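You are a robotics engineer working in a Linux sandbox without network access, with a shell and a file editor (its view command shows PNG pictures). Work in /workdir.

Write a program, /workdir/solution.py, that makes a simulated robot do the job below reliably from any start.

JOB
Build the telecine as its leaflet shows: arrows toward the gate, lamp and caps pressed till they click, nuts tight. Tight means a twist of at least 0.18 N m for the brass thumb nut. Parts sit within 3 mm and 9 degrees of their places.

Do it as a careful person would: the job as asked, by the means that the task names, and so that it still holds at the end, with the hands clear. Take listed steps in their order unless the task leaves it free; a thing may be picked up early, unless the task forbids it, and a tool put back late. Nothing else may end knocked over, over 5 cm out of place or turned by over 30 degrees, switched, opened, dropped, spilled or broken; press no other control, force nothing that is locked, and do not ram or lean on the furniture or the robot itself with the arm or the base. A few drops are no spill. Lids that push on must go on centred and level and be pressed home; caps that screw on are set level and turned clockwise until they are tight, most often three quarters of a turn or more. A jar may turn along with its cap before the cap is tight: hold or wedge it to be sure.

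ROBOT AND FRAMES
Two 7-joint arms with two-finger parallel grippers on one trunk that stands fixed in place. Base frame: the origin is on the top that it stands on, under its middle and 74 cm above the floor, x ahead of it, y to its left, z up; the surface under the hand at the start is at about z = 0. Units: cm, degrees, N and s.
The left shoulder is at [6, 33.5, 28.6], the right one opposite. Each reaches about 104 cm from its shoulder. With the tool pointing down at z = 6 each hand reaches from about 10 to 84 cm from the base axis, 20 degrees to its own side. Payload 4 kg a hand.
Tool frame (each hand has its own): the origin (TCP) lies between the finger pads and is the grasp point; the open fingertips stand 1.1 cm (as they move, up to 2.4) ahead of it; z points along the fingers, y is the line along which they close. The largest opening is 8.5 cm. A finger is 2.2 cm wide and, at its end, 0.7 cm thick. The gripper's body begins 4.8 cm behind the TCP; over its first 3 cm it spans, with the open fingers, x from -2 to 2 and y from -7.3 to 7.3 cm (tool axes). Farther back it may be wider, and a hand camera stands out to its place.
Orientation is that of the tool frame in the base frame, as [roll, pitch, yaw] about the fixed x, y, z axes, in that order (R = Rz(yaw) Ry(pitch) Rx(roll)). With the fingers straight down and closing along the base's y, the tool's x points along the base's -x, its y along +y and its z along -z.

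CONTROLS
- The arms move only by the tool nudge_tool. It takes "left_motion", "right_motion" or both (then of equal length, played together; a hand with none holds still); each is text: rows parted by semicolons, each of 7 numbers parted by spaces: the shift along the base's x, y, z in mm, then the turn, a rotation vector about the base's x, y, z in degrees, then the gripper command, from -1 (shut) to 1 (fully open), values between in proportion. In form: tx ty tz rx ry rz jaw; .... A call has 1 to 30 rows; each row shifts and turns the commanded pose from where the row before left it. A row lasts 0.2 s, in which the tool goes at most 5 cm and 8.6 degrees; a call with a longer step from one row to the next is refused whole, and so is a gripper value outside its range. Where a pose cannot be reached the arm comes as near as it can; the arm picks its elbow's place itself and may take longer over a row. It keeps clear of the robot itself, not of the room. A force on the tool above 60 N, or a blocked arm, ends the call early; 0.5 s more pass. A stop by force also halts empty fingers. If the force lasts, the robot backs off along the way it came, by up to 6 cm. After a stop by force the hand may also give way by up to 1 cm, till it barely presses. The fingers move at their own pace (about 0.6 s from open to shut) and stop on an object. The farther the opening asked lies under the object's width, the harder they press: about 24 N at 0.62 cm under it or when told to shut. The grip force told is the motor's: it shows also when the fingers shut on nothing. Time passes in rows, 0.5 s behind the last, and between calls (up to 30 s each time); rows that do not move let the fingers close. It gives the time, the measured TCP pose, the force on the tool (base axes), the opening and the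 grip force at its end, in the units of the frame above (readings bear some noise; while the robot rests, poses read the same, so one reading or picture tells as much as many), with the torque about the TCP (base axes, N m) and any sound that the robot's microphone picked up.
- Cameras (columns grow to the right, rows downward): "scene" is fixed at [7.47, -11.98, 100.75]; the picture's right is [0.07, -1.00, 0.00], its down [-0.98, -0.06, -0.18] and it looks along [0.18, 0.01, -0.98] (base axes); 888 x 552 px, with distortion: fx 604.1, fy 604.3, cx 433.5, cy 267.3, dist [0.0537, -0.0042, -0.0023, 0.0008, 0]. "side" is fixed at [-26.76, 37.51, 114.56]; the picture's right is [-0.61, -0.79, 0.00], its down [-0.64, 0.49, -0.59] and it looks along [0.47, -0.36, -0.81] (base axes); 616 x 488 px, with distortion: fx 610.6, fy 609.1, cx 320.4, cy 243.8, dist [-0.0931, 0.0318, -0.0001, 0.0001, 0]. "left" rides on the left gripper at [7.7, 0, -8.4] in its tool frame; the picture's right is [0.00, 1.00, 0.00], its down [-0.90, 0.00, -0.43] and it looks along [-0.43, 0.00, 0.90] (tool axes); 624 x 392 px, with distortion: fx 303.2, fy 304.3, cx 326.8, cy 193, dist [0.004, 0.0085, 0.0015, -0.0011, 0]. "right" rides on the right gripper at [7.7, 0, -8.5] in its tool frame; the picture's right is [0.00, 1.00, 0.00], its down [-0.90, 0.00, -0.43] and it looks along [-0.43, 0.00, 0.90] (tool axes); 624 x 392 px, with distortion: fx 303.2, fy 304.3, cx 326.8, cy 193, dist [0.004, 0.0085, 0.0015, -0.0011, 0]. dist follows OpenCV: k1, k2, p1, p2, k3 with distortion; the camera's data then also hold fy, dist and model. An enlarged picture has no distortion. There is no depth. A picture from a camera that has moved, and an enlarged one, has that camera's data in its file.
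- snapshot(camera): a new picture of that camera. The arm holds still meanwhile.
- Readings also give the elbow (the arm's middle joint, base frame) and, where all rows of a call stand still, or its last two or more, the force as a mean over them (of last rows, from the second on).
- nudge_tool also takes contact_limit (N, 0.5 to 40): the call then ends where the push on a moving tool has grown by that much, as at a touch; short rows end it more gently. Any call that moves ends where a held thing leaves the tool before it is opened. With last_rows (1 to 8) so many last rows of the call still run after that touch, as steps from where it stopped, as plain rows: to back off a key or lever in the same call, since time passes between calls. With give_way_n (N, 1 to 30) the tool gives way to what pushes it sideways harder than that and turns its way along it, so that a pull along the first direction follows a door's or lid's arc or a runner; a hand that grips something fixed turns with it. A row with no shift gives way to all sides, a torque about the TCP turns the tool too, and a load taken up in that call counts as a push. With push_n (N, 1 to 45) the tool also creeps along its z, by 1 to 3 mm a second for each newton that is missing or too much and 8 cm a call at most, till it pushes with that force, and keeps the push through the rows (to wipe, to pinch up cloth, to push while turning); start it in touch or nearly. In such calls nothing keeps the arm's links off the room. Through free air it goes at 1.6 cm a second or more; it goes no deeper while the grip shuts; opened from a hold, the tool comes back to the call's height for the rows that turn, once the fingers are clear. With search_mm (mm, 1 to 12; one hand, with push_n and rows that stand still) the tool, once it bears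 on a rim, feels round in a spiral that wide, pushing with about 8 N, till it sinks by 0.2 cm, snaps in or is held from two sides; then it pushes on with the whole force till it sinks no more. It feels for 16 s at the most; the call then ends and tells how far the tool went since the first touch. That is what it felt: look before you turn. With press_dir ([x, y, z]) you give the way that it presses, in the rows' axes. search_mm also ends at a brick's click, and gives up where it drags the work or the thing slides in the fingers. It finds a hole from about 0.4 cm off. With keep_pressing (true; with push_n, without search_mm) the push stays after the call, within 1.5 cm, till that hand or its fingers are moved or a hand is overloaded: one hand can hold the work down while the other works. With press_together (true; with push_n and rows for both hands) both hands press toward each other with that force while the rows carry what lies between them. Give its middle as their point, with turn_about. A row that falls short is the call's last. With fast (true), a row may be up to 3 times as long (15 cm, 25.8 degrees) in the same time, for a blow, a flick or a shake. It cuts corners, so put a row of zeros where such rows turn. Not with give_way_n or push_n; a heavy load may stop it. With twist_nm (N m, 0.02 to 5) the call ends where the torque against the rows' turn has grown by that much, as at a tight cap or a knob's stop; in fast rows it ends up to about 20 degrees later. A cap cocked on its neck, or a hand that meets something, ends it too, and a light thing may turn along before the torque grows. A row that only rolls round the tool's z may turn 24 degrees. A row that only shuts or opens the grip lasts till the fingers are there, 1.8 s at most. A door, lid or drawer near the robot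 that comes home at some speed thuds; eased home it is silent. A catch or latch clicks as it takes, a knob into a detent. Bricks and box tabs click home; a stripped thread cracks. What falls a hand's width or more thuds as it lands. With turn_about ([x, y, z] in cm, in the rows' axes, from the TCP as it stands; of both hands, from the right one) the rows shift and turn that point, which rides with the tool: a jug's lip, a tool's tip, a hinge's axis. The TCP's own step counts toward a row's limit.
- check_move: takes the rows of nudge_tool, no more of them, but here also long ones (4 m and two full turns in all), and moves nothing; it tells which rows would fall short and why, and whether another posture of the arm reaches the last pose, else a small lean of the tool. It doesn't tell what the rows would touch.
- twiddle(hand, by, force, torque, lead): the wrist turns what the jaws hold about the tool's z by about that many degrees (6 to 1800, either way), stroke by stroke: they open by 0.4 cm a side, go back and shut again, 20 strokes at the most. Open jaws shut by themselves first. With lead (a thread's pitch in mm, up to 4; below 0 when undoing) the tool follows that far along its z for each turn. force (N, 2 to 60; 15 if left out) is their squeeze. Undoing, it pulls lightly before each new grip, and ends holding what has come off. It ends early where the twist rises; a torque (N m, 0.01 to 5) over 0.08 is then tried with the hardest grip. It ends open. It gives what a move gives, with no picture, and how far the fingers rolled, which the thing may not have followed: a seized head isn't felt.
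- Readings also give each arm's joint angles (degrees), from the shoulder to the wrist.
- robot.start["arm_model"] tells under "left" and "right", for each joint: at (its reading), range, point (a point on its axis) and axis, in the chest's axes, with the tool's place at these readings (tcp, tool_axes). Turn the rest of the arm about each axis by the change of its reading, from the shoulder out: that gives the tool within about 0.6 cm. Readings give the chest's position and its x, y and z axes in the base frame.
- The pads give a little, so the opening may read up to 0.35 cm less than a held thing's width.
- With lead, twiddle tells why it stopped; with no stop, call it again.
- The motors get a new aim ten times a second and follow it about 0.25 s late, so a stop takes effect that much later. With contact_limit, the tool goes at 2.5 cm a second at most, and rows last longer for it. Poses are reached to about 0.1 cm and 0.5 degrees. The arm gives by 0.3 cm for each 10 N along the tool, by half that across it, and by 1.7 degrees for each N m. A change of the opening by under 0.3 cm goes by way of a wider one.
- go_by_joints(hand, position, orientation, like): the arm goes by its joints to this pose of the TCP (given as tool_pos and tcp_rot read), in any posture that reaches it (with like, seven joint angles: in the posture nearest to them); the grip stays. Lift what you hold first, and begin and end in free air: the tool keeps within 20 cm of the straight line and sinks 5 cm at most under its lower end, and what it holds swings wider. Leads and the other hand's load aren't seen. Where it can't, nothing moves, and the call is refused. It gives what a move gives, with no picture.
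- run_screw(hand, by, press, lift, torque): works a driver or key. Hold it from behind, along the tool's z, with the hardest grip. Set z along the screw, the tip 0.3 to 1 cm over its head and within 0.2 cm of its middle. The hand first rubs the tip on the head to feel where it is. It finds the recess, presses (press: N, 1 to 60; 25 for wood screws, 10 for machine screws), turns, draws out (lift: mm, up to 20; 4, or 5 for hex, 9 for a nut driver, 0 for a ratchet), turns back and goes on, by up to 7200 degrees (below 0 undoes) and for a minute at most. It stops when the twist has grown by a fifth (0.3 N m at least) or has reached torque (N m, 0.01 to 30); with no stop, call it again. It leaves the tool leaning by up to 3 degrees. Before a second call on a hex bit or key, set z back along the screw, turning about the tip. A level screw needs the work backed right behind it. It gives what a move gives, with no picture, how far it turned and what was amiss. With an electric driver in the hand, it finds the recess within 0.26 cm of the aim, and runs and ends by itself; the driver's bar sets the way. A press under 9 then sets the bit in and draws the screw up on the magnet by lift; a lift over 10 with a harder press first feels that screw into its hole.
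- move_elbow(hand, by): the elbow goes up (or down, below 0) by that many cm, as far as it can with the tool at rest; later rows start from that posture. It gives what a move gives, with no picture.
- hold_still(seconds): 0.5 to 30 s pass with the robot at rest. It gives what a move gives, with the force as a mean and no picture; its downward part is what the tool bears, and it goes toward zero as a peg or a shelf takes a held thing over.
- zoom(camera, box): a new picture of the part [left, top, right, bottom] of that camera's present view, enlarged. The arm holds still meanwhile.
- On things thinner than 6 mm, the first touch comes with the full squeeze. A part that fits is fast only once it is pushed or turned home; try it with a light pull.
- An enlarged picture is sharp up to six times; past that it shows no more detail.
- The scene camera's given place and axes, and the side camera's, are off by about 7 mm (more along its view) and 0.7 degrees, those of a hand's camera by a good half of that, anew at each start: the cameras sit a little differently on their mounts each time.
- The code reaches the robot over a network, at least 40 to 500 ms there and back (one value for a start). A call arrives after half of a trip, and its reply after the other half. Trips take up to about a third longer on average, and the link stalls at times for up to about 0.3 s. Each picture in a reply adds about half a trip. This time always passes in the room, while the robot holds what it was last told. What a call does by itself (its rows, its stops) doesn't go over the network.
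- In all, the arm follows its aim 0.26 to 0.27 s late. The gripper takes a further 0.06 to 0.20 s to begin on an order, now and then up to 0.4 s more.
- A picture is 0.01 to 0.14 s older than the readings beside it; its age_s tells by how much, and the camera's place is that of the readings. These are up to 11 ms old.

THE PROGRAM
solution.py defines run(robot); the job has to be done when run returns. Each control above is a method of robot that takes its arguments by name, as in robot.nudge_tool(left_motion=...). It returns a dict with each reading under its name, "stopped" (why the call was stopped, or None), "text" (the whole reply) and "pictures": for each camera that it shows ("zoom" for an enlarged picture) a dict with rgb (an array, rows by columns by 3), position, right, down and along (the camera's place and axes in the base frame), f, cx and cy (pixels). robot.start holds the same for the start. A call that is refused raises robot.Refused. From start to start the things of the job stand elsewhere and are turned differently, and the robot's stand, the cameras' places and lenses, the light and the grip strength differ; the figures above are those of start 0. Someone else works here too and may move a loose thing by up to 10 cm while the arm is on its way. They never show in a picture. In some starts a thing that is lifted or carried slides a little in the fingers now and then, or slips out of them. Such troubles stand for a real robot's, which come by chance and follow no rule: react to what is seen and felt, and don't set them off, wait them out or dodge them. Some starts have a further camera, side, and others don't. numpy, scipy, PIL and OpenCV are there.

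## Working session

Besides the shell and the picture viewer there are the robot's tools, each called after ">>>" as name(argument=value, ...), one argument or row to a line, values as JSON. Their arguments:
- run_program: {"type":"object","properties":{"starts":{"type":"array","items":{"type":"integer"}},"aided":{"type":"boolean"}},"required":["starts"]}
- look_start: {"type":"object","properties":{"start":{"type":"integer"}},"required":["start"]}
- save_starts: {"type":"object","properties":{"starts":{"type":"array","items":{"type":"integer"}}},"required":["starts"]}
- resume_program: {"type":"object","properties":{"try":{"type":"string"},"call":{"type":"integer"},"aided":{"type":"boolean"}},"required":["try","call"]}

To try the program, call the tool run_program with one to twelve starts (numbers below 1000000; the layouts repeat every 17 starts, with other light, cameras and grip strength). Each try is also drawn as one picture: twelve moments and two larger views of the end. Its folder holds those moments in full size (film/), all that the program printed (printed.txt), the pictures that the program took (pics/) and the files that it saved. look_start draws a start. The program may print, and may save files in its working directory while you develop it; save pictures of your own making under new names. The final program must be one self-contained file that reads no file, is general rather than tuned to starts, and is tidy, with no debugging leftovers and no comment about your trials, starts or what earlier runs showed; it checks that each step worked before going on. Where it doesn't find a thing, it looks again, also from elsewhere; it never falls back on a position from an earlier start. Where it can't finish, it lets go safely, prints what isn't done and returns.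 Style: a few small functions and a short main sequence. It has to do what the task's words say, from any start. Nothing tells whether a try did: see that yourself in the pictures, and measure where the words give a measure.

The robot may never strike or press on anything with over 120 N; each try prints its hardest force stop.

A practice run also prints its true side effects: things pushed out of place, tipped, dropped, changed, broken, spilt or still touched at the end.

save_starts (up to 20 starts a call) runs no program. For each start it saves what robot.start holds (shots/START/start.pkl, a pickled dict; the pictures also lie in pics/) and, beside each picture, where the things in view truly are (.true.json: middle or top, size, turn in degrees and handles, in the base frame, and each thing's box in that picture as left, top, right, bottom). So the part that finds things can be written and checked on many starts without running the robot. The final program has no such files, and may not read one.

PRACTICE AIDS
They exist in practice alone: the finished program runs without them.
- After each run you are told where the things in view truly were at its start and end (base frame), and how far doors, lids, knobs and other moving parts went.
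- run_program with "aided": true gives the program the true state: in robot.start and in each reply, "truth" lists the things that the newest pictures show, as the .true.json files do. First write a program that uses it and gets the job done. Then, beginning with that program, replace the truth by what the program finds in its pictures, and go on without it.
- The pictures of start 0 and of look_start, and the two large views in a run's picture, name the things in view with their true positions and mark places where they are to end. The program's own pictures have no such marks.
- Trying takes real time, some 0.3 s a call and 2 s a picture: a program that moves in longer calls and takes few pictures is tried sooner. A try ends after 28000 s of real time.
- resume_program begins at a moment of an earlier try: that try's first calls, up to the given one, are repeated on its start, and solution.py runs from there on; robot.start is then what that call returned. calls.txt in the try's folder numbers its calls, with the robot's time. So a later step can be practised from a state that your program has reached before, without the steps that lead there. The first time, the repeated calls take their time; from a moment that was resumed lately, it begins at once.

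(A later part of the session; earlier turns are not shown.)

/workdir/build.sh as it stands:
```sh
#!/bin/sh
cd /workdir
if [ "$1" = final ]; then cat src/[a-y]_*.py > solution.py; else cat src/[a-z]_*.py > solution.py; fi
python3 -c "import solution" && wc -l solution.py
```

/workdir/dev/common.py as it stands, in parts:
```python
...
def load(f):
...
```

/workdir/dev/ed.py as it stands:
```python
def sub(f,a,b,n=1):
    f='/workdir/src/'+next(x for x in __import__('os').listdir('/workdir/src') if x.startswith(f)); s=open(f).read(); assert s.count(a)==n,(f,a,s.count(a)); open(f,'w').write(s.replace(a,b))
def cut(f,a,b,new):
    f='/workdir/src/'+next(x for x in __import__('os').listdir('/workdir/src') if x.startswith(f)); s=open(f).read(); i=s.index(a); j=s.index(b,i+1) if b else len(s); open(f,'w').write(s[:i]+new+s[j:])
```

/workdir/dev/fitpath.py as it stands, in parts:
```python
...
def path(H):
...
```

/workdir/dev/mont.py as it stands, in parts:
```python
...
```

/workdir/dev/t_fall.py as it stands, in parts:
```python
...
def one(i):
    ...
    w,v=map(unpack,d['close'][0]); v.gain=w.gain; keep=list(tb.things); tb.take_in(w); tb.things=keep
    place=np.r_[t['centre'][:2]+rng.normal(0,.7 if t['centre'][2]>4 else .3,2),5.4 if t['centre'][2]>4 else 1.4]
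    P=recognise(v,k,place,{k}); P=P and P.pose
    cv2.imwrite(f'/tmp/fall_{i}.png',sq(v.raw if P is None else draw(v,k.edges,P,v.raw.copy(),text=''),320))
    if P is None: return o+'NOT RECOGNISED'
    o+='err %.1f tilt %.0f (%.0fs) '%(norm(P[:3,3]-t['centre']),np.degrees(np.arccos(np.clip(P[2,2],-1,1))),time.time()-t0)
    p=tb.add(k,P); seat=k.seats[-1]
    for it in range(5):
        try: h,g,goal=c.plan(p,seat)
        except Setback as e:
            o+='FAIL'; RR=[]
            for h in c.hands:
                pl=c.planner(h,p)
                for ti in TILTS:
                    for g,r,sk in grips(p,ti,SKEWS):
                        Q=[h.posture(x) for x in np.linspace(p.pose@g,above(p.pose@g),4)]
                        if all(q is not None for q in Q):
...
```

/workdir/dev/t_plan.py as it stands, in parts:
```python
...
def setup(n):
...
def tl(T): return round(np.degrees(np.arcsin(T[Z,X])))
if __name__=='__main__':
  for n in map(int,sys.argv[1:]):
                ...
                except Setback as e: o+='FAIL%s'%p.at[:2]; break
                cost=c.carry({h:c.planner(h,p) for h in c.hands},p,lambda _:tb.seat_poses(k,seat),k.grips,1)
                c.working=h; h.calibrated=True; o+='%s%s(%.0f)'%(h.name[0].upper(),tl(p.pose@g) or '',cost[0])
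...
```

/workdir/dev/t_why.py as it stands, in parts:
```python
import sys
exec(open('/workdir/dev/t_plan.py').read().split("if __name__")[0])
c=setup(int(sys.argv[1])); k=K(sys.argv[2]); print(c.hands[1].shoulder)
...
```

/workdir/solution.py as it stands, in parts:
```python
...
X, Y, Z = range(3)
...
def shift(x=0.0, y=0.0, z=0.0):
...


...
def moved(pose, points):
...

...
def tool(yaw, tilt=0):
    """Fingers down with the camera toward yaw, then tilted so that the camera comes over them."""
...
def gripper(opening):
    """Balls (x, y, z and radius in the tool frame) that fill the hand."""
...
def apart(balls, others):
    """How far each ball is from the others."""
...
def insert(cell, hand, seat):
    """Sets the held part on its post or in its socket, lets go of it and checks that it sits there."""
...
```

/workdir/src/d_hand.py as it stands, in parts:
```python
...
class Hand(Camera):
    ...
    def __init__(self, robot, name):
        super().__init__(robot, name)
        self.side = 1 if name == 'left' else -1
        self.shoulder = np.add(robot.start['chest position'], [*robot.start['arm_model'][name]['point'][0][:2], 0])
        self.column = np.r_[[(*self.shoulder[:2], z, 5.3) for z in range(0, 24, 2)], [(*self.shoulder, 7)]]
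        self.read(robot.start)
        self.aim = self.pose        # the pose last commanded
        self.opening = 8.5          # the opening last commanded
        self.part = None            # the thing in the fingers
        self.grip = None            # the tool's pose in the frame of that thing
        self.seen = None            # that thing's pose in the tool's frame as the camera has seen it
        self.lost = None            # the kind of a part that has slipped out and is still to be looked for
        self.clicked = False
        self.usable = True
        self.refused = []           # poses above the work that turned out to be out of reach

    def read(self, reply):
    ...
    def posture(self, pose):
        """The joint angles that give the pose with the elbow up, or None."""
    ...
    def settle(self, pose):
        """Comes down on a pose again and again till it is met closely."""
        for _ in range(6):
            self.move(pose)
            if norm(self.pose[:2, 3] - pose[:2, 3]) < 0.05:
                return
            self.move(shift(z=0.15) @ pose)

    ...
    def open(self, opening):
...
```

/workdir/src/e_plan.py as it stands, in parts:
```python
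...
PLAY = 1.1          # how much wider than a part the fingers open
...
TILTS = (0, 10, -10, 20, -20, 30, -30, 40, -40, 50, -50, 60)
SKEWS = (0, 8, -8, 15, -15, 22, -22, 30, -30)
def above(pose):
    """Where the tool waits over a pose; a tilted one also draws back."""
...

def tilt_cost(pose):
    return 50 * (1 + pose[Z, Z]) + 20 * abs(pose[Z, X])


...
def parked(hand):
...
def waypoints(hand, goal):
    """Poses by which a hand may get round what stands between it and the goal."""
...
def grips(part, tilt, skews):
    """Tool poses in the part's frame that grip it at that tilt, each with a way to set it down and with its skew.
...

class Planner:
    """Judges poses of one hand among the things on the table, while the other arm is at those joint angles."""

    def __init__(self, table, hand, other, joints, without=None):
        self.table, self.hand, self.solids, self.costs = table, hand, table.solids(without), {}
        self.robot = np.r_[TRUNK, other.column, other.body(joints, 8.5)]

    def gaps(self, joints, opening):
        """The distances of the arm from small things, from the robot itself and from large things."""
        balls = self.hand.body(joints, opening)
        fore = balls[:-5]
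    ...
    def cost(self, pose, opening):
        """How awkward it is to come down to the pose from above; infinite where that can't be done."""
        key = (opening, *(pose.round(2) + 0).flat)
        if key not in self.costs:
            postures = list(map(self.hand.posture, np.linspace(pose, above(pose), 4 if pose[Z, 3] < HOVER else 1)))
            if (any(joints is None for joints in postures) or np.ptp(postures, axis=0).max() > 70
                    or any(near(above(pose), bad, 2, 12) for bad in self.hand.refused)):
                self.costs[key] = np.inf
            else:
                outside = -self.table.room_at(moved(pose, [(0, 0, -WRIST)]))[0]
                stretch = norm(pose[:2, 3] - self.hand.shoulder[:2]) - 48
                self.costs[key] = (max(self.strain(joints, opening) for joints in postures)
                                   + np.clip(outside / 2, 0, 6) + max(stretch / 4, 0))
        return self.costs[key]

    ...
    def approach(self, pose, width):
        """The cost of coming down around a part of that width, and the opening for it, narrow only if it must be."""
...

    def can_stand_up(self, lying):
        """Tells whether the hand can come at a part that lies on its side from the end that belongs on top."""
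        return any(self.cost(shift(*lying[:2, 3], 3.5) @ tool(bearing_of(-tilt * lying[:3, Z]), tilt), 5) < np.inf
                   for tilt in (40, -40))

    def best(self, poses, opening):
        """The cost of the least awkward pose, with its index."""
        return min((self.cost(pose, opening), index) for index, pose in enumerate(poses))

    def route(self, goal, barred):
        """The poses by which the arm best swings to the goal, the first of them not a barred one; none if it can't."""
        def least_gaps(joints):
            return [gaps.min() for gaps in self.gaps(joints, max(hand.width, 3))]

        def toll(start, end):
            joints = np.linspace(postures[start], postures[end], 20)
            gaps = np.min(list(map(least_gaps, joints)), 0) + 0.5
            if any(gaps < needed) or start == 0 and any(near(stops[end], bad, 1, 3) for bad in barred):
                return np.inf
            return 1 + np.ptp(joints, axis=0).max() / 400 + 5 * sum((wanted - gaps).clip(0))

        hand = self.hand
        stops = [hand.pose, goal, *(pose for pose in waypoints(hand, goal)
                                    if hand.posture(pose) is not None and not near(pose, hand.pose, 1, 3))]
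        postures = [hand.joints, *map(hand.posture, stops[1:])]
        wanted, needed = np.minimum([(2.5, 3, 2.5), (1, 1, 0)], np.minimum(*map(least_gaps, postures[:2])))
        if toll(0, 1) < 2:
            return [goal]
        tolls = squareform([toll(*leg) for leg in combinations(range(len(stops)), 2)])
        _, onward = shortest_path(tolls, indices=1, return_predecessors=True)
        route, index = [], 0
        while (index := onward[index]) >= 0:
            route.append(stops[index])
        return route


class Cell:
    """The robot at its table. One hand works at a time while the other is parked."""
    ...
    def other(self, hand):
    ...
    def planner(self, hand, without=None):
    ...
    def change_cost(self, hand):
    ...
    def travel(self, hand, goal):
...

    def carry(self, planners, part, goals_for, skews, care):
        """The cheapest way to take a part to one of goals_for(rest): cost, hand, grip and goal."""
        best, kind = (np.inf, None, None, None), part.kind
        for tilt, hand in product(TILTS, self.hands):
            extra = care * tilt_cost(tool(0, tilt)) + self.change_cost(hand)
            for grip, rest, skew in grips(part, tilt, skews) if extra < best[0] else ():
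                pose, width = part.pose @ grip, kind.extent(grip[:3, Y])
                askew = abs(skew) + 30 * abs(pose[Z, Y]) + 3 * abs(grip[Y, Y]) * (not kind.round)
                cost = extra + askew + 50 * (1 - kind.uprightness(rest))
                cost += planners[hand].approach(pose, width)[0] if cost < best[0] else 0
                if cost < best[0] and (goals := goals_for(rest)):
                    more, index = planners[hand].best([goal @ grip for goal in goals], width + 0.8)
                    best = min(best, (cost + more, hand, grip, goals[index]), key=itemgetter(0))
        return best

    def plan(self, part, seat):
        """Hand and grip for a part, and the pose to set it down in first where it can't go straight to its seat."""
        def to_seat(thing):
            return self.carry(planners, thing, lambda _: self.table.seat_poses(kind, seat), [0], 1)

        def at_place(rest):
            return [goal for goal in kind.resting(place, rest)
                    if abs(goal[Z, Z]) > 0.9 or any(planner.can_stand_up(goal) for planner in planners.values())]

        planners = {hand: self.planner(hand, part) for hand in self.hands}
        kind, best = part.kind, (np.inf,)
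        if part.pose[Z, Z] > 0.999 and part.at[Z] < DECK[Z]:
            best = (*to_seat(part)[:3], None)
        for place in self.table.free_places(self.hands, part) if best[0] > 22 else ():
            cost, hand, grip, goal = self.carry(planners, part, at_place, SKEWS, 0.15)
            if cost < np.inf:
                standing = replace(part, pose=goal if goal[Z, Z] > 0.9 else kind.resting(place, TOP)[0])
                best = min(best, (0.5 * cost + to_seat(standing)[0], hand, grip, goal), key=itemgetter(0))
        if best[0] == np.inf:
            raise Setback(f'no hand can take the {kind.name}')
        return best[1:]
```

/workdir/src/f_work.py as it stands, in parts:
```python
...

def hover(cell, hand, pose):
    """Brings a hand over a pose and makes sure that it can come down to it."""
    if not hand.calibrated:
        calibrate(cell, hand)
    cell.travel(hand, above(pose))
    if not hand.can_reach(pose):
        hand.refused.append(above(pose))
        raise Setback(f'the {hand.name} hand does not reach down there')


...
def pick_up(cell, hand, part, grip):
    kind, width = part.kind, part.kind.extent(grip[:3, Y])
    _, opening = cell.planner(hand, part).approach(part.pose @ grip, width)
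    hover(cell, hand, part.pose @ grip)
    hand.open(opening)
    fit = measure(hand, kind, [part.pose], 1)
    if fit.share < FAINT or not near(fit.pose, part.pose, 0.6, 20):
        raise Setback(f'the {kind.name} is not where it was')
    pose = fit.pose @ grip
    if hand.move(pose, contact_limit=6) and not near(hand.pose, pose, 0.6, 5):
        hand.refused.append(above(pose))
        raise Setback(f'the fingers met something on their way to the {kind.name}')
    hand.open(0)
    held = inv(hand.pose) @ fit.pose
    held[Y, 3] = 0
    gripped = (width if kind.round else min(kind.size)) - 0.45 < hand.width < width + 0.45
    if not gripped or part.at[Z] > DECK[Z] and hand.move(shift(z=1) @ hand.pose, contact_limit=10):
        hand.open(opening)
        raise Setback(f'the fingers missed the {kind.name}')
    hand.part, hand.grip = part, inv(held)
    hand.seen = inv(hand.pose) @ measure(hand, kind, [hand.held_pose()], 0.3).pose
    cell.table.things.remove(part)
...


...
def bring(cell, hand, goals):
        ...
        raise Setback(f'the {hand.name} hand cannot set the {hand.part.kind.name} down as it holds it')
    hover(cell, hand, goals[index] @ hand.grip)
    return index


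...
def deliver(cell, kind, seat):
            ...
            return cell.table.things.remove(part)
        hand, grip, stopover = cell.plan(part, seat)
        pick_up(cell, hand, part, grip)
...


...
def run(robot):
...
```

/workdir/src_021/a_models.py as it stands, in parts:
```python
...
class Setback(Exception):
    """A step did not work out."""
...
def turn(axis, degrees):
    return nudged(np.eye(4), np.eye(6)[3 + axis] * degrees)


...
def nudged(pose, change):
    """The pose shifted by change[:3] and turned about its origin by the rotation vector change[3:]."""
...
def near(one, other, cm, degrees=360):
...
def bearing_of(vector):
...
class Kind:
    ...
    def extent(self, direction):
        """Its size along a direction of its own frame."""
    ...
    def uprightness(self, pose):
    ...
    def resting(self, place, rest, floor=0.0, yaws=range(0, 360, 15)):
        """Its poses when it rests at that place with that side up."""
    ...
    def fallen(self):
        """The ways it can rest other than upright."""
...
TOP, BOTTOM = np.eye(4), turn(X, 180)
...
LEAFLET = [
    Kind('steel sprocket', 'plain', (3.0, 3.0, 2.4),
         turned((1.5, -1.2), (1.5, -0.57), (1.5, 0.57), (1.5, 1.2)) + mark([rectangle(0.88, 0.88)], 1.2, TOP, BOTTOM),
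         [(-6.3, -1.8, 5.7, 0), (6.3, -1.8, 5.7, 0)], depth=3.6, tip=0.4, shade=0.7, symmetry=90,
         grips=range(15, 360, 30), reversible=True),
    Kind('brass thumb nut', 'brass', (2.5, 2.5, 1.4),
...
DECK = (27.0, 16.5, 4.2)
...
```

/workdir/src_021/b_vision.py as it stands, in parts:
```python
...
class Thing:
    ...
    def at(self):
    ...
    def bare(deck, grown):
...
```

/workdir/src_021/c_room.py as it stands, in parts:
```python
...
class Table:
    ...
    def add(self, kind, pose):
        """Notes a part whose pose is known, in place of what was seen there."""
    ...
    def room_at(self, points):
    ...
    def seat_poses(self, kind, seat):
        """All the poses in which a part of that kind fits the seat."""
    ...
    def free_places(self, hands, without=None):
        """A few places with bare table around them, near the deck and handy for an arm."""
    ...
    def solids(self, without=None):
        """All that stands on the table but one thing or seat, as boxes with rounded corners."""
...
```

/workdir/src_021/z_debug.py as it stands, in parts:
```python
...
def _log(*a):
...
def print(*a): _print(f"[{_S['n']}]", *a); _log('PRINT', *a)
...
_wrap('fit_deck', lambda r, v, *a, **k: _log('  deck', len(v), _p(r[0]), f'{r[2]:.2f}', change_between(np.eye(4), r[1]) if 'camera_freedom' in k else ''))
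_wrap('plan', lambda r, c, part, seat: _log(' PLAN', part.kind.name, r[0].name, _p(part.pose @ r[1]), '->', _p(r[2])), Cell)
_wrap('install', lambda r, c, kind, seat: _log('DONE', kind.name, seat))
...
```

```bash
cd /workdir && cat > dev/tmp.py <<'E'
exec(open('/workdir/dev/common.py').read())
class R: pass
r=R(); r.start=pickle.load(open('shots/190/start.pkl','rb')); c=Cell(r)
h=c.hands[1]; o=c.other(h); pl=Planner(c.table,h,o,o.joints); goal=parked(h)
print(h.pose[:3,3],h.joints,h.posture(h.pose), h.shoulder)
lg=lambda q:np.array([g.min() for g in pl.gaps(q,8.5)])
print(lg(h.joints), pl.gaps(h.joints,8.5)[2].argmin())
for w in waypoints(h,goal):
    q=h.posture(w)
    if q is None: print('none'); continue
    print(w[:3,3],q.round(),np.min([lg(x) for x in np.linspace(h.joints,q,20)],0),np.min([lg(x) for x in np.linspace(h.posture(goal),q,20)],0))
cv2.imwrite('view/bare.png',cv2.resize(np.uint8(c.table.bare*160+(c.table.room>0)*90).T[::-1,::-1],None,fx=1.7,fy=1.7))
for n in (173,3,20,37,13,0):
    s=pickle.load(open(f'shots/{n}/start.pkl','rb')); print(n,s['chest position'],s['arm_model']['right']['point'][:2],s['arm_model']['left']['point'][:2])
E
python3 dev/tmp.py
```

```text
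[ 46.15 -28.7   29.72] [-42.5  37.6 -84.7  90.6  37.5  86.2 136.3] None [  6.   -33.    28.57]
[26.87 22.01 -0.44] 34
[ 40.58 -37.61  37.36] [-1. 13.  0. 81.  8. 97. 34.] [25.34 21.36 -2.45] [33.61 21.53  3.3 ]
[ 40.58 -37.61  45.36] [ -1.  13.   0.  66.   8. 112.  36.] [26.52 22.01 -1.08] [40.44 21.53  5.89]
none
[ 38. -33.  45.] [  0.   1.   0.  79.   0. 100. -90.] [26.18 19.27 -1.78] [40.44 21.22  5.92]
[ 33.71 -17.    45.  ] [ 30.   1.   0.  79.  -0. 100. -90.] [26.28 10.85 -5.43] [40.44 14.52  5.92]
[ 33.71 -49.    45.  ] [-30.   1.   0.  79.   0. 100. -90.] [26.2  21.58 -1.3 ] [40.42 21.53  5.92]
none
none
[ 37.82 -29.59  45.  ] [  6.   1.   0.  79.   0. 100. -90.] [26.19 17.94 -3.08] [40.44 21.12  5.92]
[ 35.   -46.52  30.  ] [-25.   3.   0. 105.   0.  72. -90.] [22.19 18.18 -3.18] [25.49 18.18 -0.1 ]
[ 35.   -46.52  43.  ] [-25.   1.   0.  83.   0.  96. -90.] [25.96 21.31 -1.57] [38.44 21.31  3.99]
[ 35.   -46.52  45.  ] [-25.   1.   0.  79.   0. 100. -90.] [26.19 21.53 -1.3 ] [40.44 21.53  5.92]
173 [-0.0, -0.0, 28.57] [[6.0, -33.0, -12.83], [5.64, -33.4, 0.0]] [[6.0, 33.0, -12.83], [6.28, 33.46, 0.0]]
3 [0.0, -0.02, 28.56] [[6.0, -33.0, -12.83], [6.46, -32.72, 0.0]] [[6.0, 33.0, -12.83], [6.11, 33.53, 0.0]]
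20 [-0.0, -0.0, 28.58] [[6.0, -33.0, -12.83], [5.62, -33.38, 0.0]] [[6.0, 33.0, -12.83], [6.13, 33.52, 0.0]]
37 [-0.01, -0.01, 28.59] [[6.0, -33.0, -12.83], [6.47, -32.74, 0.0]] [[6.0, 33.0, -12.83], [6.21, 33.5, 0.0]]
13 [0.0, -0.01, 28.57] [[6.0, -33.0, -12.83], [5.83, -33.51, 0.0]] [[6.0, 33.0, -12.83], [5.72, 33.46, 0.0]]
0 [0.01, 0.01, 28.58] [[6.0, -33.0, -12.83], [5.86, -33.52, 0.0]] [[6.0, 33.0, -12.83], [5.98, 33.54, 0.0]]
```

View /workdir/shots/190/pics/000_scene.png

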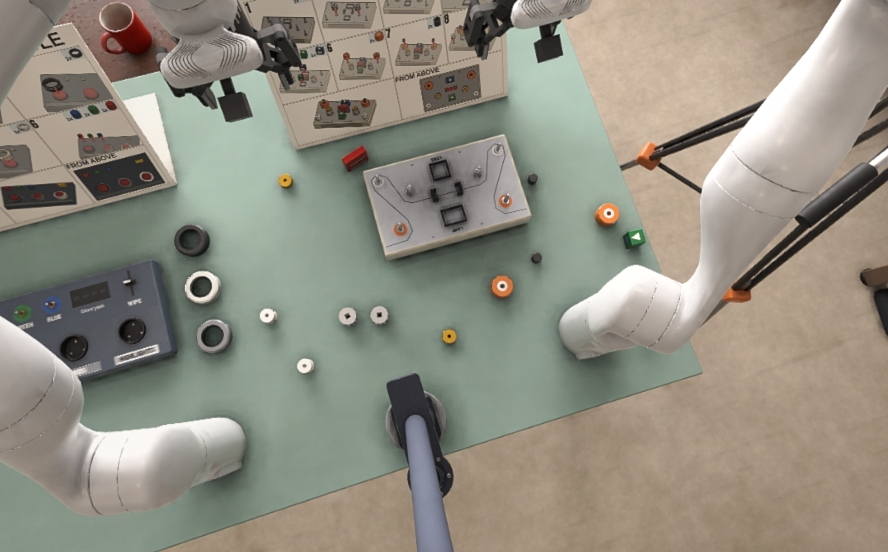

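```bash
cd /workdir && cat > dev/tmp.py <<'E'
import pickle, numpy as np, re, collections
import sys; sys.path.insert(0,'/workdir')
import solution as S
o = pickle.load(open('/workdir/runs/022_start13/probe.pkl','rb'))
G=S.gripper(4)
rows=[]
for x in o:
    if x['what']=='trunk' or not ('in reach' in x['text'] or re.search(r'row 2 \(row 2: the arm would meet the robot', x['text'])) or x['ball']>=36: continue
    b=S.moved(x['pose'],G[x['ball'],:3])
    m=re.search(r'short by ([\d.]+) cm',x['text'])
    if m and float(m.group(1))>2.5: continue
    if b[2]<16: rows.append((b[2],x['gap'],float(m.group(1)) if m else 0,x['ball']%17,np.degrees(np.arctan2(b[1]+33,b[0]-6))))
rows=np.array(rows)
for nm,sel in (('tip',rows[:,3]<12),('knuckle',rows[:,3]>=12)):
  for a0 in range(-120,120,40):
    s=rows[sel&(rows[:,4]>=a0)&(rows[:,4]<a0+40)]; s=s[np.argsort(s[:,1])]
    print(nm,a0,' '.join(f"{r[1]:.1f}{'X(%.1f)'%r[2] if r[2] else ''}/{r[3]:.0f}" for r in s if 0.2<r[1] and (r[1]<1.9 or r[2])))
# the refused lamp grips
col=np.array([(6,-33,z,4.8) for z in range(0,24,2)])
for p,y,w in (((7.21,-43.5,3.56),-1.5,5),((7.13,-43.77,3.53),-9.9,5),((7.13,-43.77,3.53),-9.9,4.3),((7.16,-43.4,3.56),6.5,5),((7.16,-43.4,3.56),6.5,3.5)):
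    P=S.shift(*p)@S.tool(y,-50); g=S.gripper(w); d=S.apart(np.c_[S.moved(P,g[:,:3]),g[:,3]],col); print(p,y,w,d.min().round(2),d.argmin())
E
python3 dev/tmp.py
```

```text
tip -120 
tip -80 0.8/0 1.2/0
tip -40 0.3X(1.1)/0 1.0X(0.7)/0 1.0/0 1.2/0 1.4/0 1.7/0 1.7/0 1.7/0 1.8/0
tip 0 0.2X(1.2)/0 0.4/0 0.4/0 0.5X(1.2)/0 0.5/0 0.6X(0.7)/0 0.8/8 0.8X(0.4)/0 0.8/0 0.9/0 0.9X(1.0)/0 1.1/0 1.2/0 1.2/0 1.4/0 1.5/0 1.6/0 1.7/8 1.8/0 1.9/0
tip 40 0.2X(1.3)/0 0.2X(1.1)/8 0.2X(1.0)/8 0.4X(0.9)/8 0.5X(0.6)/8 0.5X(1.4)/0 0.5X(0.6)/0 0.6/0 0.9/0 0.9/0 1.0/8 1.0/8 1.0/8 1.1/8 1.1/0 1.1/0 1.2/0 1.6/0 1.6/0 1.6/0 1.7/0 1.8/0 1.8/0
tip 80 0.3X(1.5)/0 0.4/8 0.6X(1.7)/0 0.8/0 0.8/8 0.8/0 1.0/0 1.0/8 1.1X(1.7)/0 1.3/0 1.3/0 1.7/8 1.7/8 1.9/0
knuckle -120 
knuckle -80 1.3X(1.0)/12
knuckle -40 0.4X(0.9)/13 0.6X(1.3)/12 0.8X(1.5)/12 1.1X(0.3)/12 1.3X(1.0)/14 1.6/12 1.9/13
knuckle 0 0.2X(1.0)/13 0.3X(1.4)/14 0.4X(1.4)/13 0.6X(0.7)/14 0.6X(0.9)/13 0.7X(0.5)/14 1.0/14 1.1X(0.4)/14 1.2/12 1.4/14 1.6/13 1.9/14
knuckle 40 0.2X(1.5)/14 0.4X(1.4)/12 0.4X(1.7)/14 0.7X(0.6)/14 0.8/14 0.9/12 1.3/12 1.7/14 1.9X(1.9)/12 2.8X(0.8)/12
knuckle 80 0.9/12
(7.21, -43.5, 3.56) -1.5 5 1.04 29
(7.13, -43.77, 3.53) -9.9 5 1.82 29
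(7.13, -43.77, 3.53) -9.9 4.3 2.05 29
(7.16, -43.4, 3.56) 6.5 5 0.46 29
(7.16, -43.4, 3.56) 6.5 3.5 0.79 30
```

```bash
cd /workdir && cat > dev/tmp.py <<'E'
from ed import *
sub('d', '(*self.shoulder[:2], z, 5.3)', '(*self.shoulder[:2], z, 5.5)')
sub('e', 'near(above(pose), bad, 2, 12)', 'near(above(pose), bad, 1, 5)')
sub('e', '''    def can_stand_up(self, lying):
        """Tells whether the hand can come at a part that lies on its side from the end that belongs on top."""
        return any(self.cost(shift(*lying[:2, 3], 3.5) @ tool(bearing_of(-tilt * lying[:3, Z]), tilt), 5) < np.inf
                   for tilt in (40, -40))
''', '''    def end_on(self, lying):
        """The cost of coming at a part that lies on its side from the end that belongs on top."""
        return min(self.cost(shift(*lying[:2, 3], 3.5) @ tool(bearing_of(-tilt * lying[:3, Z]), tilt), 5)
                   for tilt in (40, -40))
''')
sub('e', '''    def best(self, poses, opening):
        """The cost of the least awkward pose, with its index."""
        return min((self.cost(pose, opening), index) for index, pose in enumerate(poses))
''', '''    def best(self, poses, opening, extras=0):
        """The cost of the least awkward pose, with its index."""
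        costs = np.add([self.cost(pose, opening) for pose in poses], extras)
        return costs.min(), costs.argmin()
''')
sub('e', '''        if toll(0, 1) < 2:
''', '''        needed[-1] -= np.inf if self.table.deck is None else 1.5    # till it is found, the deck passes for tall
        if toll(0, 1) < 2:
''')
sub('e', '''            return 1 + np.ptp(joints, axis=0).max() / 400 + 5 * sum((wanted - gaps).clip(0))
''', '''            return 1 + np.ptp(joints, axis=0).max() / 400 + 5 * sum(np.expm1(wanted - gaps).clip(0))
''')
cut('e', '    def carry(self', None, '''    def carry(self, planners, part, goals_for, skews, care):
        """The cheapest way to take a part somewhere: cost, hand, grip and goal.

        goals_for(rest) gives the poses to choose from and what each costs afterwards.
        """
        best, kind = (np.inf, None, None, None), part.kind
        for tilt, hand in product(TILTS, self.hands):
            extra = care * tilt_cost(tool(0, tilt)) + self.change_cost(hand)
            for grip, rest, skew in grips(part, tilt, skews) if extra < best[0] else ():
                pose, width = part.pose @ grip, kind.extent(grip[:3, Y])
                askew = abs(skew) + 30 * abs(pose[Z, Y]) + 3 * abs(grip[Y, Y]) * (not kind.round)
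                cost = extra + askew + 50 * (1 - kind.uprightness(rest))
                cost += planners[hand].approach(pose, width)[0] if cost < best[0] else 0
                if cost < best[0]:
                    goals, afterwards = goals_for(rest)
                    more, index = planners[hand].best([goal @ grip for goal in goals], width + 0.8, afterwards)
                    best = min(best, (cost + more, hand, grip, goals[index]), key=itemgetter(0))
        return best

    def plan(self, part, seat, stopovers):
        """Hand and grip for a part, and the pose to set it down in first where it can't go straight to its seat.

        The more stopovers it has had, the less is it left lying.
        """
        def to_seat(thing):
            return self.carry(planners, thing, lambda _: (self.table.seat_poses(kind, seat), 0), [0], 1)

        def at_place(rest):
            goals = kind.resting(place, rest)
            return goals, 60 * stopovers * (1 - kind.uprightness(rest)) + np.array(list(map(to_stand_up, goals)))

        def to_stand_up(pose):
            return 0 if abs(pose[Z, Z]) > 0.9 else min(200, *(planner.end_on(pose) for planner in planners.values()))

        planners = {hand: self.planner(hand, part) for hand in self.hands}
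        kind, best = part.kind, (np.inf,)
        if part.pose[Z, Z] > 0.999 and part.at[Z] < DECK[Z]:
            best = (*to_seat(part)[:3], None)
        for place in self.table.free_places(self.hands, part) if best[0] > 22 else ():
            cost, hand, grip, goal = self.carry(planners, part, at_place, SKEWS, 0.15)
            if cost < np.inf:
                standing = replace(part, pose=goal if goal[Z, Z] > 0.9 else kind.resting(place, TOP)[0])
                best = min(best, (0.5 * cost + to_seat(standing)[0], hand, grip, goal), key=itemgetter(0))
        if best[0] == np.inf:
            raise Setback(f'no hand can take the {kind.name}')
        return best[1:]


''')
sub('f', '''def hover(cell, hand, pose):
    """Brings a hand over a pose and makes sure that it can come down to it."""''', '''def hover(cell, hand, pose, opening):
    """Brings a hand over a pose and makes sure that it can come down to it with that opening."""''')
sub('f', '''    cell.travel(hand, above(pose))
    if not hand.can_reach''', '''    cell.travel(hand, above(pose))
    if opening != hand.opening:
        hand.open(opening)
    if not hand.can_reach''')
sub('f', '''    hover(cell, hand, pose)
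    hand.open(5)
''', '''    hover(cell, hand, pose, 5)
''')
sub('f', '''    hover(cell, hand, part.pose @ grip)
    hand.open(opening)
''', '''    hover(cell, hand, part.pose @ grip, opening)
''')
sub('f', 'hover(cell, hand, goals[index] @ hand.grip)', 'hover(cell, hand, goals[index] @ hand.grip, 0)')
sub('f', '''    hover(cell, hand, pose)
    hand.open(0)
''', '''    hover(cell, hand, pose, 0)
''')
sub('f', '''        hover(cell, hand, pose)
        hand.open(width + PLAY)
''', '''        hover(cell, hand, pose, width + PLAY)
''')
sub('f', '''    for _ in range(6):
        part = find_part''', '''    for stopovers in range(6):
        part = find_part''')
sub('f', 'cell.plan(part, seat)', 'cell.plan(part, seat, stopovers)')
sub('z', "lambda r, c, part, seat: _log(' PLAN'", "lambda r, c, part, seat, n: _log(' PLAN'")
E
python3 dev/tmp.py && ./build.sh final; tail -c 300 src_021/e_plan.py | cat -A | tail -5
sed -i 's/c.plan(p,seat)/c.plan(p,seat,it)/' dev/t_fall.py dev/t_plan.py; sed -i 's/c.plan(p,seat)/c.plan(p,seat,0)/' dev/t_sim.py
sed -i 's/lambda _:tb.seat_poses(k,seat),k.grips,1/lambda _:(tb.seat_poses(k,seat),0),[0],1/' dev/t_plan.py
sh dev/lg.sh 023_start172 336 350 "things\|fit" 330
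```

```text
1456 solution.py
                best = min(best, (0.5 * cost + to_seat(standing)[0], hand, grip, goal), key=itemgetter(0))$
        if best[0] == np.inf:$
            raise Setback(f'no hand can take the {kind.name}')$
        return best[1:]$
$
[336 770] . r pick_up/move [26.57, 12.12, 2.53] [-40.1, 50.6] F [0.2, -0.4, 0.8] w 5.73 0.1 
[337 771] . r pick_up/open [26.56, 12.12, 2.56] [-40.1, 50.6] F [0.3, -1.3, 0.9] w 4.58 25.4 
[340 774] . r pick_up/move [23.41, 8.46, 14.94] [-40.1, 50.6] F [-1.0, 0.9, -1.0] w 4.58 25.5 
[341 774] REFUSED go_by_joints {'hand': 'right', 'position': array([29.4, 8.1, 15. ]), 'orientation': array([-180. , 49.9, -60. ]), 'like': array([ 30.3, 36.9, 0. , 113.4, -67.6, 55.8, -36.7])} it found no way there; nothing moved
[341 774] ROUTE 2 ends [10.74 11.53 5.38] [ 6.9 19.14 6.58] least [ 6.9 11.53 5.38]
[342 774] REFUSED go_by_joints {'hand': 'right', 'position': array([26.4, 8.3, 15. ]), 'orientation': array([-158.7, 4.4, -5.9]), 'like': array([ 54.3, 22.6, 0. , 116.5, -31.4, 27.7, -34.8])} it found no way there; nothing moved
[342 774] ROUTE 2 ends [10.74 11.53 5.38] [ 6.9 19.14 6.58] least [ 6.9 11.53 5.38]
[343 774] REFUSED go_by_joints {'hand': 'right', 'position': array([29.4, 8.1, 30. ]), 'orientation': array([-180. , 49.9, -60. ]), 'like': array([ 30.3, 20.9, 0. , 103.9, -55.5, 68.2, -62.1])} it found no way there; nothing moved
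[343 774] ROUTE 2 ends [10.74 11.53 5.38] [ 6.9 19.14 6.58] least [ 6.9 11.53 5.38]
[344 774] REFUSED go_by_joints {'hand': 'right', 'position': array([26.4, 8.3, 23. ]), 'orientation': array([-158.7, 4.4, -5.9]), 'like': array([ 54.3, 14.7, 0. , 109.3, -21.6, 41.2, -46.6])} it found no way there; nothing moved
[344 774] PRINT Setback: the right arm found no way.
[345 783] . r swing/swing [24.16, 7.29, 14.99] [-40.0, 75.0] F [-0.1, 0.3, -0.3] w 4.58 25.7 q[ 56. 20. -2. 140. 28. -21. -14.]
[347 789] . r put_down/move [25.6, 12.01, 3.21] [-40.0, 75.0] F [-1.0, 0.0, -0.8] w 4.58 26.0 
[348 792] . r put_down/push [25.54, 11.97, 2.57] [-40.1, 74.9] F [-0.6, -0.7, 1.7] w 4.58 25.8 
[349 793] . r let_go/open [25.53, 11.99, 2.42] [-40.1, 74.9] F [-0.7, 0.2, -0.5] w 5.4 0.1 
[350 793] . r lift/move [25.57, 11.95, 4.84] [-40.1, 75.0] F [-0.9, 0.0, 0.2] w 5.4 0.1 
```

```bash
cd /workdir && cat dev/x_resume.py; cat > dev/t_lie.py <<'E'
"""random fallen parts on the table, planning only. usage: t_lie.py from to"""
import sys
exec(open('/workdir/dev/t_plan.py').read().split("if __name__")[0])
from multiprocessing import Pool
def one(i):
    rng=np.random.default_rng(i); n=i%17 if i else 2; c=setup(n); tb=c.table; t0=time.time()
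    k=LEAFLET[rng.integers(8) if i else 4]; j=LEAFLET.index(k)
    tb.things=[x for x in tb.things if x.kind not in LEAFLET[:j]]; tb.seated=[(a,s) for a in LEAFLET[:j] for s in a.seats]
    p=next(x for x in tb.things if x.kind is k); F=k.fallen()
    while True:
        at=p.at+np.r_[rng.uniform(-10,10,2),0]
        if tb.room_at(at[None])[0]>2.5 and tb.gaps(np.r_[at,2][None],tb.solids(p))[0]>0.5: break
    p.pose=k.resting(at,F[rng.integers(len(F))],yaws=[rng.uniform(0,360)])[0] if i else k.resting((17.1,-11.8),turn(X,90),yaws=[-12.6])[0]
    o=f'{i} L{n} {k.name[:6]} {p.at[:2].round()} up{p.pose[2,:3].round()} y{bearing_of(p.pose[:3,0]):.0f}:'
    for h in c.hands: h.calibrated=True
    for it in range(6):
        try: h,g,goal=c.plan(p,k.seats[0],it)
        except Setback: o+=' FAIL'; break
        c.working=h; o+=' %s%s'%(h.name[0].upper(),tl(p.pose@g))
        if goal is None: break
        G=k.resting(goal[:3,3],goal,yaws=(0,10,-10)); cost,ix=c.planner(h,p).best([x@g for x in G],4); goal=G[ix]
        o+='>%d,up%.0f(%.0f)'%(tl(goal@g),goal[2,2],cost); p.pose=goal@(BOTTOM if k.reversible and goal[2,2]<-.9 else TOP)
    else: o+=' LOOP'
    return o+' %.0fs'%(time.time()-t0)
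if __name__=='__main__':
    for r in Pool(2).imap(one,range(int(sys.argv[1]),int(sys.argv[2]))): print(r,flush=True)
E
(time timeout 570 python3 dev/t_lie.py 0 50) 2>&1 | cut -c1-170
```

```text
_install = install
def install(cell, kind, seat):
    order = [(k, s) for k in LEAFLET for s in k.seats]
    if not cell.table.seated: cell.table.seated = order[:SKIP]
    i = order.index((kind, seat))
    if SKIP <= i < UPTO: _install(cell, kind, seat)
_plan = Cell.plan
def _plan2(c, part, seat):
    t = c.table
    _pickle.dump(dict(bare=t.bare, room=t.room, deck=t.deck, things=[(x.colour, x.pose, x.width, x.length, x.kind and x.kind.name) for x in t.things]), open(f"table{_S['n']}.pkl", 'wb'))
    return _plan(c, part, seat)
Cell.plan = _plan2
0 L2 blue l [ 17. -12.] up[0. 1. 0.] y-13: L0>0,up0(1) L-30>60,up1(3) L0 80s
1 L1 green  [ 52. -31.] up[-0. -1.  0.] y162: R0>0,up0(2) R40>-50,up1(3) R0 73s
2 L2 black  [ 12. -18.] up[0. 1. 0.] y33: L-29>60,up1(3) L0 10s
3 L3 black  [ 37. -41.] up[0. 1. 0.] y156: R40>-50,up1(4) R0 9s
4 L4 orange [ 48. -45.] up[0. 1. 0.] y29: R-30>60,up-1(5) R0 8s
5 L5 orange [  4. -52.] up[0. 1. 0.] y138: R34>-50,up1(2) R0 5s
6 L6 green  [ 13. -21.] up[-0. -1.  0.] y-45: L-30>60,up1(4) L0 7s
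7 L7 white  [27.  9.] up[0. 1. 0.] y81: L-30>60,up1(3) L0 12s
8 L8 orange [ 38. -24.] up[0. 1. 0.] y-76: L-30>60,up1(3) L0 10s
9 L9 green  [45. -6.] up[ 0.  0. -1.] y-30: L40>-50,up-0(2) L40>-50,up1(1) L0 78s
10 L10 black  [ 31. -33.] up[ 0.  0. -1.] y49: R-40>50,up0(4) L-30>60,up1(5) L0 63s
11 L11 brass  [29. 25.] up[0. 1. 0.] y10: L38>-50,up1(2) L0 11s
12 L12 blue l [ 38. -96.] up[-1.  0.  0.] y20: R-10>-10,up0(1) R-40>50,up1(2) R0 47s
13 L13 white  [25. 20.] up[0. 1. 0.] y-19: L-40>50,up1(3) L0 13s
14 L14 brass  [36. 16.] up[ 0.  0. -1.] y-50: L40>-50,up-0(4) L-40>50,up1(3) L0 62s
15 L15 white  [37. 11.] up[0. 1. 0.] y16: R-30>60,up-1(8) R0 11s
16 L16 blue l [ 19. -29.] up[-0. -1.  0.] y-55: L40>-50,up1(1) L0 5s
17 L0 orange [ 43. -32.] up[0. 1. 0.] y139: R-29>60,up1(4) L0 8s
18 L1 white  [7. 9.] up[0. 1. 0.] y30: L-26>60,up1(3) L0 9s
19 L2 blue l [ 27. -35.] up[-0. -1.  0.] y-158: L10>10,up0(1) L-30>60,up1(3) L0 70s
20 L3 white  [24. 12.] up[0. 1. 0.] y-172: L-40>50,up-1(4) R0 11s
21 L4 red fi [20.  7.] up[ 0.  0. -1.] y32: L-50>40,up0(3) L-30>60,up1(2) L0 82s
22 L5 black  [ 27. -66.] up[0. 1. 0.] y-4: R-10>-10,up-0(1) R-30>60,up1(5) R0 69s
23 L6 steel  [32. 19.] up[-0.  1.  0.] y41: L-34>50,up1(3) L0 8s
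24 L7 green  [ 28. -28.] up[-1.  0.  0.] y137: L0>0,up-0(1) L40>-50,up1(1) L0 69s
25 L8 blue l [ 35. -23.] up[0. 1. 0.] y70: L0>0,up0(1) L-30>60,up1(2) L0 81s
26 L9 black  [ 31. -29.] up[0. 1. 0.] y-103: L-29>60,up1(5) L0 12s
27 L10 steel  [  5. -10.] up[-0.  1.  0.] y116: L-50>40,up1(2) L0 6s

real	9m30.025s
user	0m0.703s
sys	0m0.065s
```

```bash
cd /workdir && cat > dev/tmp.py <<'E'
exec(open('/workdir/dev/t_lie.py').read().split("if __name__=='__main__':\n    for r")[0])
import cProfile,pstats
cProfile.run('print(one(0))','/tmp/prof')
pstats.Stats('/tmp/prof').sort_stats('cumtime').print_stats(16)
E
python3 dev/tmp.py | cut -c1-150; uptime; ps aux --sort=-%cpu | head -5 | cut -c1-150
```

```text
0 L2 blue l [ 17. -12.] up[0. 1. 0.] y-13: L0>0,up0(1) L-30>60,up1(3) L0 161s
Wed Dec 23 01:52:46 2026    /tmp/prof

         51617188 function calls (51614681 primitive calls) in 166.470 seconds

   Ordered by: cumulative time
   List reduced from 473 to 16 due to restriction <16>

   ncalls  tottime  percall  cumtime  percall filename:lineno(function)
        1    0.000    0.000  166.470  166.470 {built-in method builtins.exec}
        1    0.000    0.000  166.470  166.470 <string>:1(<module>)
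        1    0.008    0.008  166.469  166.469 <string>:5(one)
        3    0.000    0.000  160.530   53.510 /workdir/src/e_plan.py:218(plan)
       17    0.250    0.015  160.435    9.437 /workdir/src/e_plan.py:199(carry)
   182016    2.839    0.000  129.284    0.001 /workdir/src/e_plan.py:79(cost)
     1579    0.106    0.000  118.855    0.075 /workdir/src/e_plan.py:111(best)
    66620    0.163    0.000   97.732    0.001 {built-in method builtins.max}
    95945    0.186    0.000   97.569    0.001 /workdir/src/e_plan.py:90(<genexpr>)
    76756    2.446    0.000   97.383    0.001 /workdir/src/e_plan.py:94(strain)
    76756    1.452    0.000   91.529    0.001 /workdir/src/e_plan.py:72(gaps)
  1198455    5.619    0.000   61.067    0.000 /workdir/src/a_models.py:42(turn)
    76764    2.136    0.000   57.778    0.001 /workdir/src/d_hand.py:103(body)
  1205872   13.356    0.000   46.199    0.000 /workdir/src/a_models.py:52(nudged)
    76764    3.707    0.000   33.984    0.000 /workdir/src/d_hand.py:96(frames)
     1498    0.085    0.000   33.375    0.022 /workdir/src/e_plan.py:226(at_place)


 01:52:46 up 12:29,  0 users,  load average: 1.18, 1.54, 1.11
USER       PID %CPU %MEM    VSZ   RSS TTY      STAT START   TIME COMMAND
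root      6320  0.6  0.0      0     0 ?        I    Dec22   1:57 [kdamond.0]
root         1  0.5  0.3  66964 14156 ?        S<Ll Dec22   3:59 /process_api --firecracker-init --addr 0.0.0.0:2024 --max-ws-buffer-size 32768 --bloc
root      8531  0.0  0.0      0     0 ?        I    00:07   0:01 [kworker/0:2-cgroup_pidlist_destroy]
```

```bash
cd /workdir && cat > dev/tmp.py <<'E'
from ed import *
sub('a', '''    return nudged(np.eye(4), np.eye(6)[3 + axis] * degrees)
''', '''    pose, i, j = np.eye(4), (axis + 1) % 3, (axis + 2) % 3
    cos, sin = np.cos(np.radians(degrees)), np.sin(np.radians(degrees))
    pose[i, i], pose[i, j], pose[j, i], pose[j, j] = cos, -sin, sin, cos
    return pose
''')
cut('e', '    def carry(self', '        planners = {hand: self.planner(hand, part)', '''    def carry(self, planners, part, ways, goals_for):
        """The cheapest of those ways to take a part somewhere: cost, hand, grip and goal.

        goals_for(rest) gives the poses to choose from and what each of them costs afterwards.
        """
        best = (np.inf, None, None, None)
        for (cost, grip, rest), hand in product(ways, self.hands):
            width, cost = part.kind.extent(grip[:3, Y]), cost + self.change_cost(hand)
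            cost += planners[hand].approach(part.pose @ grip, width)[0] if cost < best[0] else 0
            if cost < best[0]:
                goals, afterwards = goals_for(rest)
                more, index = planners[hand].best([goal @ grip for goal in goals], width + 0.8, afterwards)
                best = min(best, (cost + more, hand, grip, goals[index]), key=itemgetter(0))
        return best

    def plan(self, part, seat, stopovers):
        """Hand and grip for a part, and the pose to set it down in first where it can't go straight to its seat."""
        def to_seat(thing):
            return self.carry(planners, thing, ways_to_take(thing), lambda _: (self.table.seat_poses(kind, seat), 0))

        def at_place(rest):
            return (goals := kind.resting(place, rest)), list(map(to_stand_up, goals))

        def to_stand_up(pose):
            return 0 if abs(pose[Z, Z]) > 0.9 else min(200, *(planner.end_on(pose) for planner in planners.values()))

''')
sub('e', '''        for place in self.table.free_places(self.hands, part) if best[0] > 22 else ():
            cost, hand, grip, goal = self.carry(planners, part, at_place, SKEWS, 0.15)
''', '''        ways = ways_to_take(part, SKEWS, care=0.15, haste=1 + stopovers)
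        for place in self.table.free_places(self.hands, part) if best[0] > 22 else ():
            cost, hand, grip, goal = self.carry(planners, part, ways, at_place)
''')
sub('e', '''

class Planner:''', '''

def ways_to_take(part, skews=(0,), care=1.0, haste=1):
    """All the grips on a part with their costs and ways to set it down, the cheapest first.

    Care weighs against a tilted tool and haste against leaving the part other than upright.
    """
    def cost(tilt, grip, rest, skew):
        askew = abs(skew) + 30 * abs((part.pose @ grip)[Z, Y]) + 3 * abs(grip[Y, Y]) * (not part.kind.round)
        return care * tilt_cost(tilt) + askew + 50 * haste * (1 - part.kind.uprightness(rest))

    return sorted(((cost(tilt, *way), *way[:2]) for tilt in TILTS for way in grips(part, tilt, skews)),
                  key=itemgetter(0))


class Planner:''')
sub('e', '''def tilt_cost(pose):
    return 50 * (1 + pose[Z, Z]) + 20 * abs(pose[Z, X])
''', '''def tilt_cost(tilt):
    return 50 * (1 - np.cos(np.radians(tilt))) + 20 * abs(np.sin(np.radians(tilt)))
''')
sub('e', 'tilt_cost(tool(0, tilt)) + self.change_cost(hand)', 'tilt_cost(tilt) + self.change_cost(hand)')
E
python3 dev/tmp.py && ./build.sh final; grep -n tilt_cost src/*.py; (time timeout 570 python3 dev/t_lie.py 0 60) 2>&1 | cut -c1-170
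```

```text
1465 solution.py
src/e_plan.py:16:def tilt_cost(tilt):
src/e_plan.py:72:        return care * tilt_cost(tilt) + askew + 50 * haste * (1 - part.kind.uprightness(rest))
src/e_plan.py:203:            extra = tilt_cost(tilt) + self.change_cost(hand)
0 L2 blue l [ 17. -12.] up[0. 1. 0.] y-13: L0>0,up0(1) L-30>60,up1(3) L0 4s
1 L1 green  [ 52. -31.] up[-0. -1.  0.] y162: R0>0,up0(2) R40>-50,up1(3) R0 6s
2 L2 black  [ 12. -18.] up[0. 1. 0.] y33: L-29>60,up1(3) L0 7s
3 L3 black  [ 37. -41.] up[0. 1. 0.] y156: R40>-50,up1(4) R0 4s
4 L4 orange [ 48. -45.] up[0. 1. 0.] y29: R-30>60,up-1(5) R0 6s
5 L5 orange [  4. -52.] up[0. 1. 0.] y138: R34>-50,up1(2) R0 5s
6 L6 green  [ 13. -21.] up[-0. -1.  0.] y-45: L-30>60,up1(4) L0 2s
7 L7 white  [27.  9.] up[0. 1. 0.] y81: L-30>60,up1(3) L0 9s
8 L8 orange [ 38. -24.] up[0. 1. 0.] y-76: L-30>60,up1(3) L0 6s
9 L9 green  [45. -6.] up[ 0.  0. -1.] y-30: L40>-50,up-0(2) L40>-50,up1(1) L0 7s
10 L10 black  [ 31. -33.] up[ 0.  0. -1.] y49: R-40>50,up0(4) L-30>60,up1(5) L0 12s
11 L11 brass  [29. 25.] up[0. 1. 0.] y10: L38>-50,up1(2) L0 5s
12 L12 blue l [ 38. -96.] up[-1.  0.  0.] y20: R-10>-10,up0(1) R-40>50,up1(2) R0 3s
13 L13 white  [25. 20.] up[0. 1. 0.] y-19: L-40>50,up1(3) L0 3s
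14 L14 brass  [36. 16.] up[ 0.  0. -1.] y-50: L40>-50,up-0(4) L-40>50,up1(3) L0 11s
15 L15 white  [37. 11.] up[0. 1. 0.] y16: R-30>60,up-1(8) R0 6s
16 L16 blue l [ 19. -29.] up[-0. -1.  0.] y-55: L40>-50,up1(1) L0 1s
17 L0 orange [ 43. -32.] up[0. 1. 0.] y139: R-29>60,up1(4) L0 2s
18 L1 white  [7. 9.] up[0. 1. 0.] y30: L-26>60,up1(3) L0 3s
19 L2 blue l [ 27. -35.] up[-0. -1.  0.] y-158: L10>10,up0(1) L-30>60,up1(3) L0 3s
20 L3 white  [24. 12.] up[0. 1. 0.] y-172: L-40>50,up-1(4) R0 4s
21 L4 red fi [20.  7.] up[ 0.  0. -1.] y32: L-50>40,up0(3) L-30>60,up1(2) L0 4s
22 L5 black  [ 27. -66.] up[0. 1. 0.] y-4: R-10>-10,up-0(1) R-30>60,up1(5) R0 8s
23 L6 steel  [32. 19.] up[-0.  1.  0.] y41: L-34>50,up1(3) L0 4s
24 L7 green  [ 28. -28.] up[-1.  0.  0.] y137: L0>0,up-0(1) L40>-50,up1(1) L0 3s
25 L8 blue l [ 35. -23.] up[0. 1. 0.] y70: L0>0,up0(1) L-30>60,up1(2) L0 8s
26 L9 black  [ 31. -29.] up[0. 1. 0.] y-103: L-29>60,up1(5) L0 5s
27 L10 steel  [  5. -10.] up[-0.  1.  0.] y116: L-50>40,up1(2) L0 3s
28 L11 orange [43.  6.] up[0. 1. 0.] y-18: L10>10,up-0(2) L-40>50,up-1(3) L0 9s
29 L12 white  [ 38. -36.] up[0. 1. 0.] y95: R-38>50,up1(2) R0 4s
30 L13 steel  [12. 14.] up[-0.  1.  0.] y-147: L-40>50,up-1(6) L0 4s
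31 L14 blue l [ 16. -29.] up[ 0.  0. -1.] y170: L-10>-10,up-1(1) L40>-50,up-0(4) L-30>60,up1(3) L0 10s
32 L15 white  [32. 12.] up[0. 1. 0.] y116: L-40>50,up1(3) L0 7s
33 L16 white  [46. 19.] up[0. 1. 0.] y92: R40>-50,up-1(6) L0 11s
34 L0 steel  [50.  2.] up[-0.  1.  0.] y-76: L40>-50,up1(2) L0 2s
35 L1 steel  [41. 33.] up[-0.  1.  0.] y-19: L-40>50,up1(2) L0 2s
36 L2 green  [ 41. -36.] up[0. 1. 0.] y-176: R40>-50,up1(3) R0 2s
37 L3 brass  [ 16. -13.] up[ 0.  0. -1.] y162: L-40>50,up0(4) L-40>50,up1(3) R0 13s
38 L4 brass  [26.  7.] up[0. 1. 0.] y-132: R-30>60,up1(4) R0 9s
39 L5 white  [ 15. -35.] up[0. 1. 0.] y110: L-30>60,up1(5) R0 5s
40 L6 blue l [42. -6.] up[ 1. -0.  0.] y-177: L-10>-10,up0(4) R-30>60,up1(3) R0 14s
41 L7 orange [ 16. -31.] up[0. 1. 0.] y-143: R-26>60,up-1(4) L0 10s
42 L8 steel  [35. 25.] up[-0.  1.  0.] y162: L-30>60,up1(3) L0 5s
43 L9 blue l [39. -1.] up[ 1. -0.  0.] y-118: L0>0,up-0(1) L-30>60,up1(4) L0 14s
44 L10 orange [ 53. -32.] up[0. 1. 0.] y-51: R-30>60,up1(5) L0 3s
45 L11 white  [13.  8.] up[0. 1. 0.] y-68: L-40>50,up-1(3) L0 8s
46 L12 blue l [ 21. -94.] up[ 0.  0. -1.] y-136: R-40>50,up0(4) R-30>60,up1(3) R0 4s
47 L13 steel  [25. 16.] up[-0.  1.  0.] y37: L34>-50,up1(2) L0 3s
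48 L14 brass  [41. 12.] up[0. 1. 0.] y-110: R-40>50,up1(4) L0 7s
49 L15 steel  [46.  7.] up[-0.  1.  0.] y-135: L40>-50,up1(2) R0 2s
50 L16 black  [ 38. -29.] up[ 0.  0. -1.] y-10: L40>-50,up-0(2) R40>-50,up1(4) R0 12s
51 L0 green  [ 43. -13.] up[ 0.  0. -1.] y78: L10>10,up-1(1) L-40>50,up0(3) L-30>60,up1(3) L0 9s
52 L1 white  [ 4. 14.] up[0. 1. 0.] y2: R-20>-20,up-0(2) L-30>60,up1(3) L0 14s
53 L2 black  [ 20. -18.] up[0. 1. 0.] y-111: L-29>60,up1(3) L0 7s
54 L3 red fi [ 49. -11.] up[0. 1. 0.] y-152: R20>20,up-0(1) L-30>60,up1(5) R0 8s
55 L4 white  [ 10. -30.] up[0. 1. 0.] y-89: FAIL 3s
56 L5 red fi [45.  1.] up[ 0.  0. -1.] y85: R40>-50,up-0(2) R-30>60,up1(5) R0 5s
57 L6 steel  [29. 33.] up[-0.  1.  0.] y123: L-34>50,up-1(3) L0 2s
58 L7 blue l [ 33. -34.] up[-1.  0.  0.] y-72: R-10>-10,up-0(1) R40>-50,up1(2) R0 5s
59 L8 black  [ 41. -13.] up[ 0.  0. -1.] y136: L-30>60,up0(3) L-30>60,up1(3) L0 8s

real	5m24.952s
user	7m3.010s
sys	0m1.604s
```

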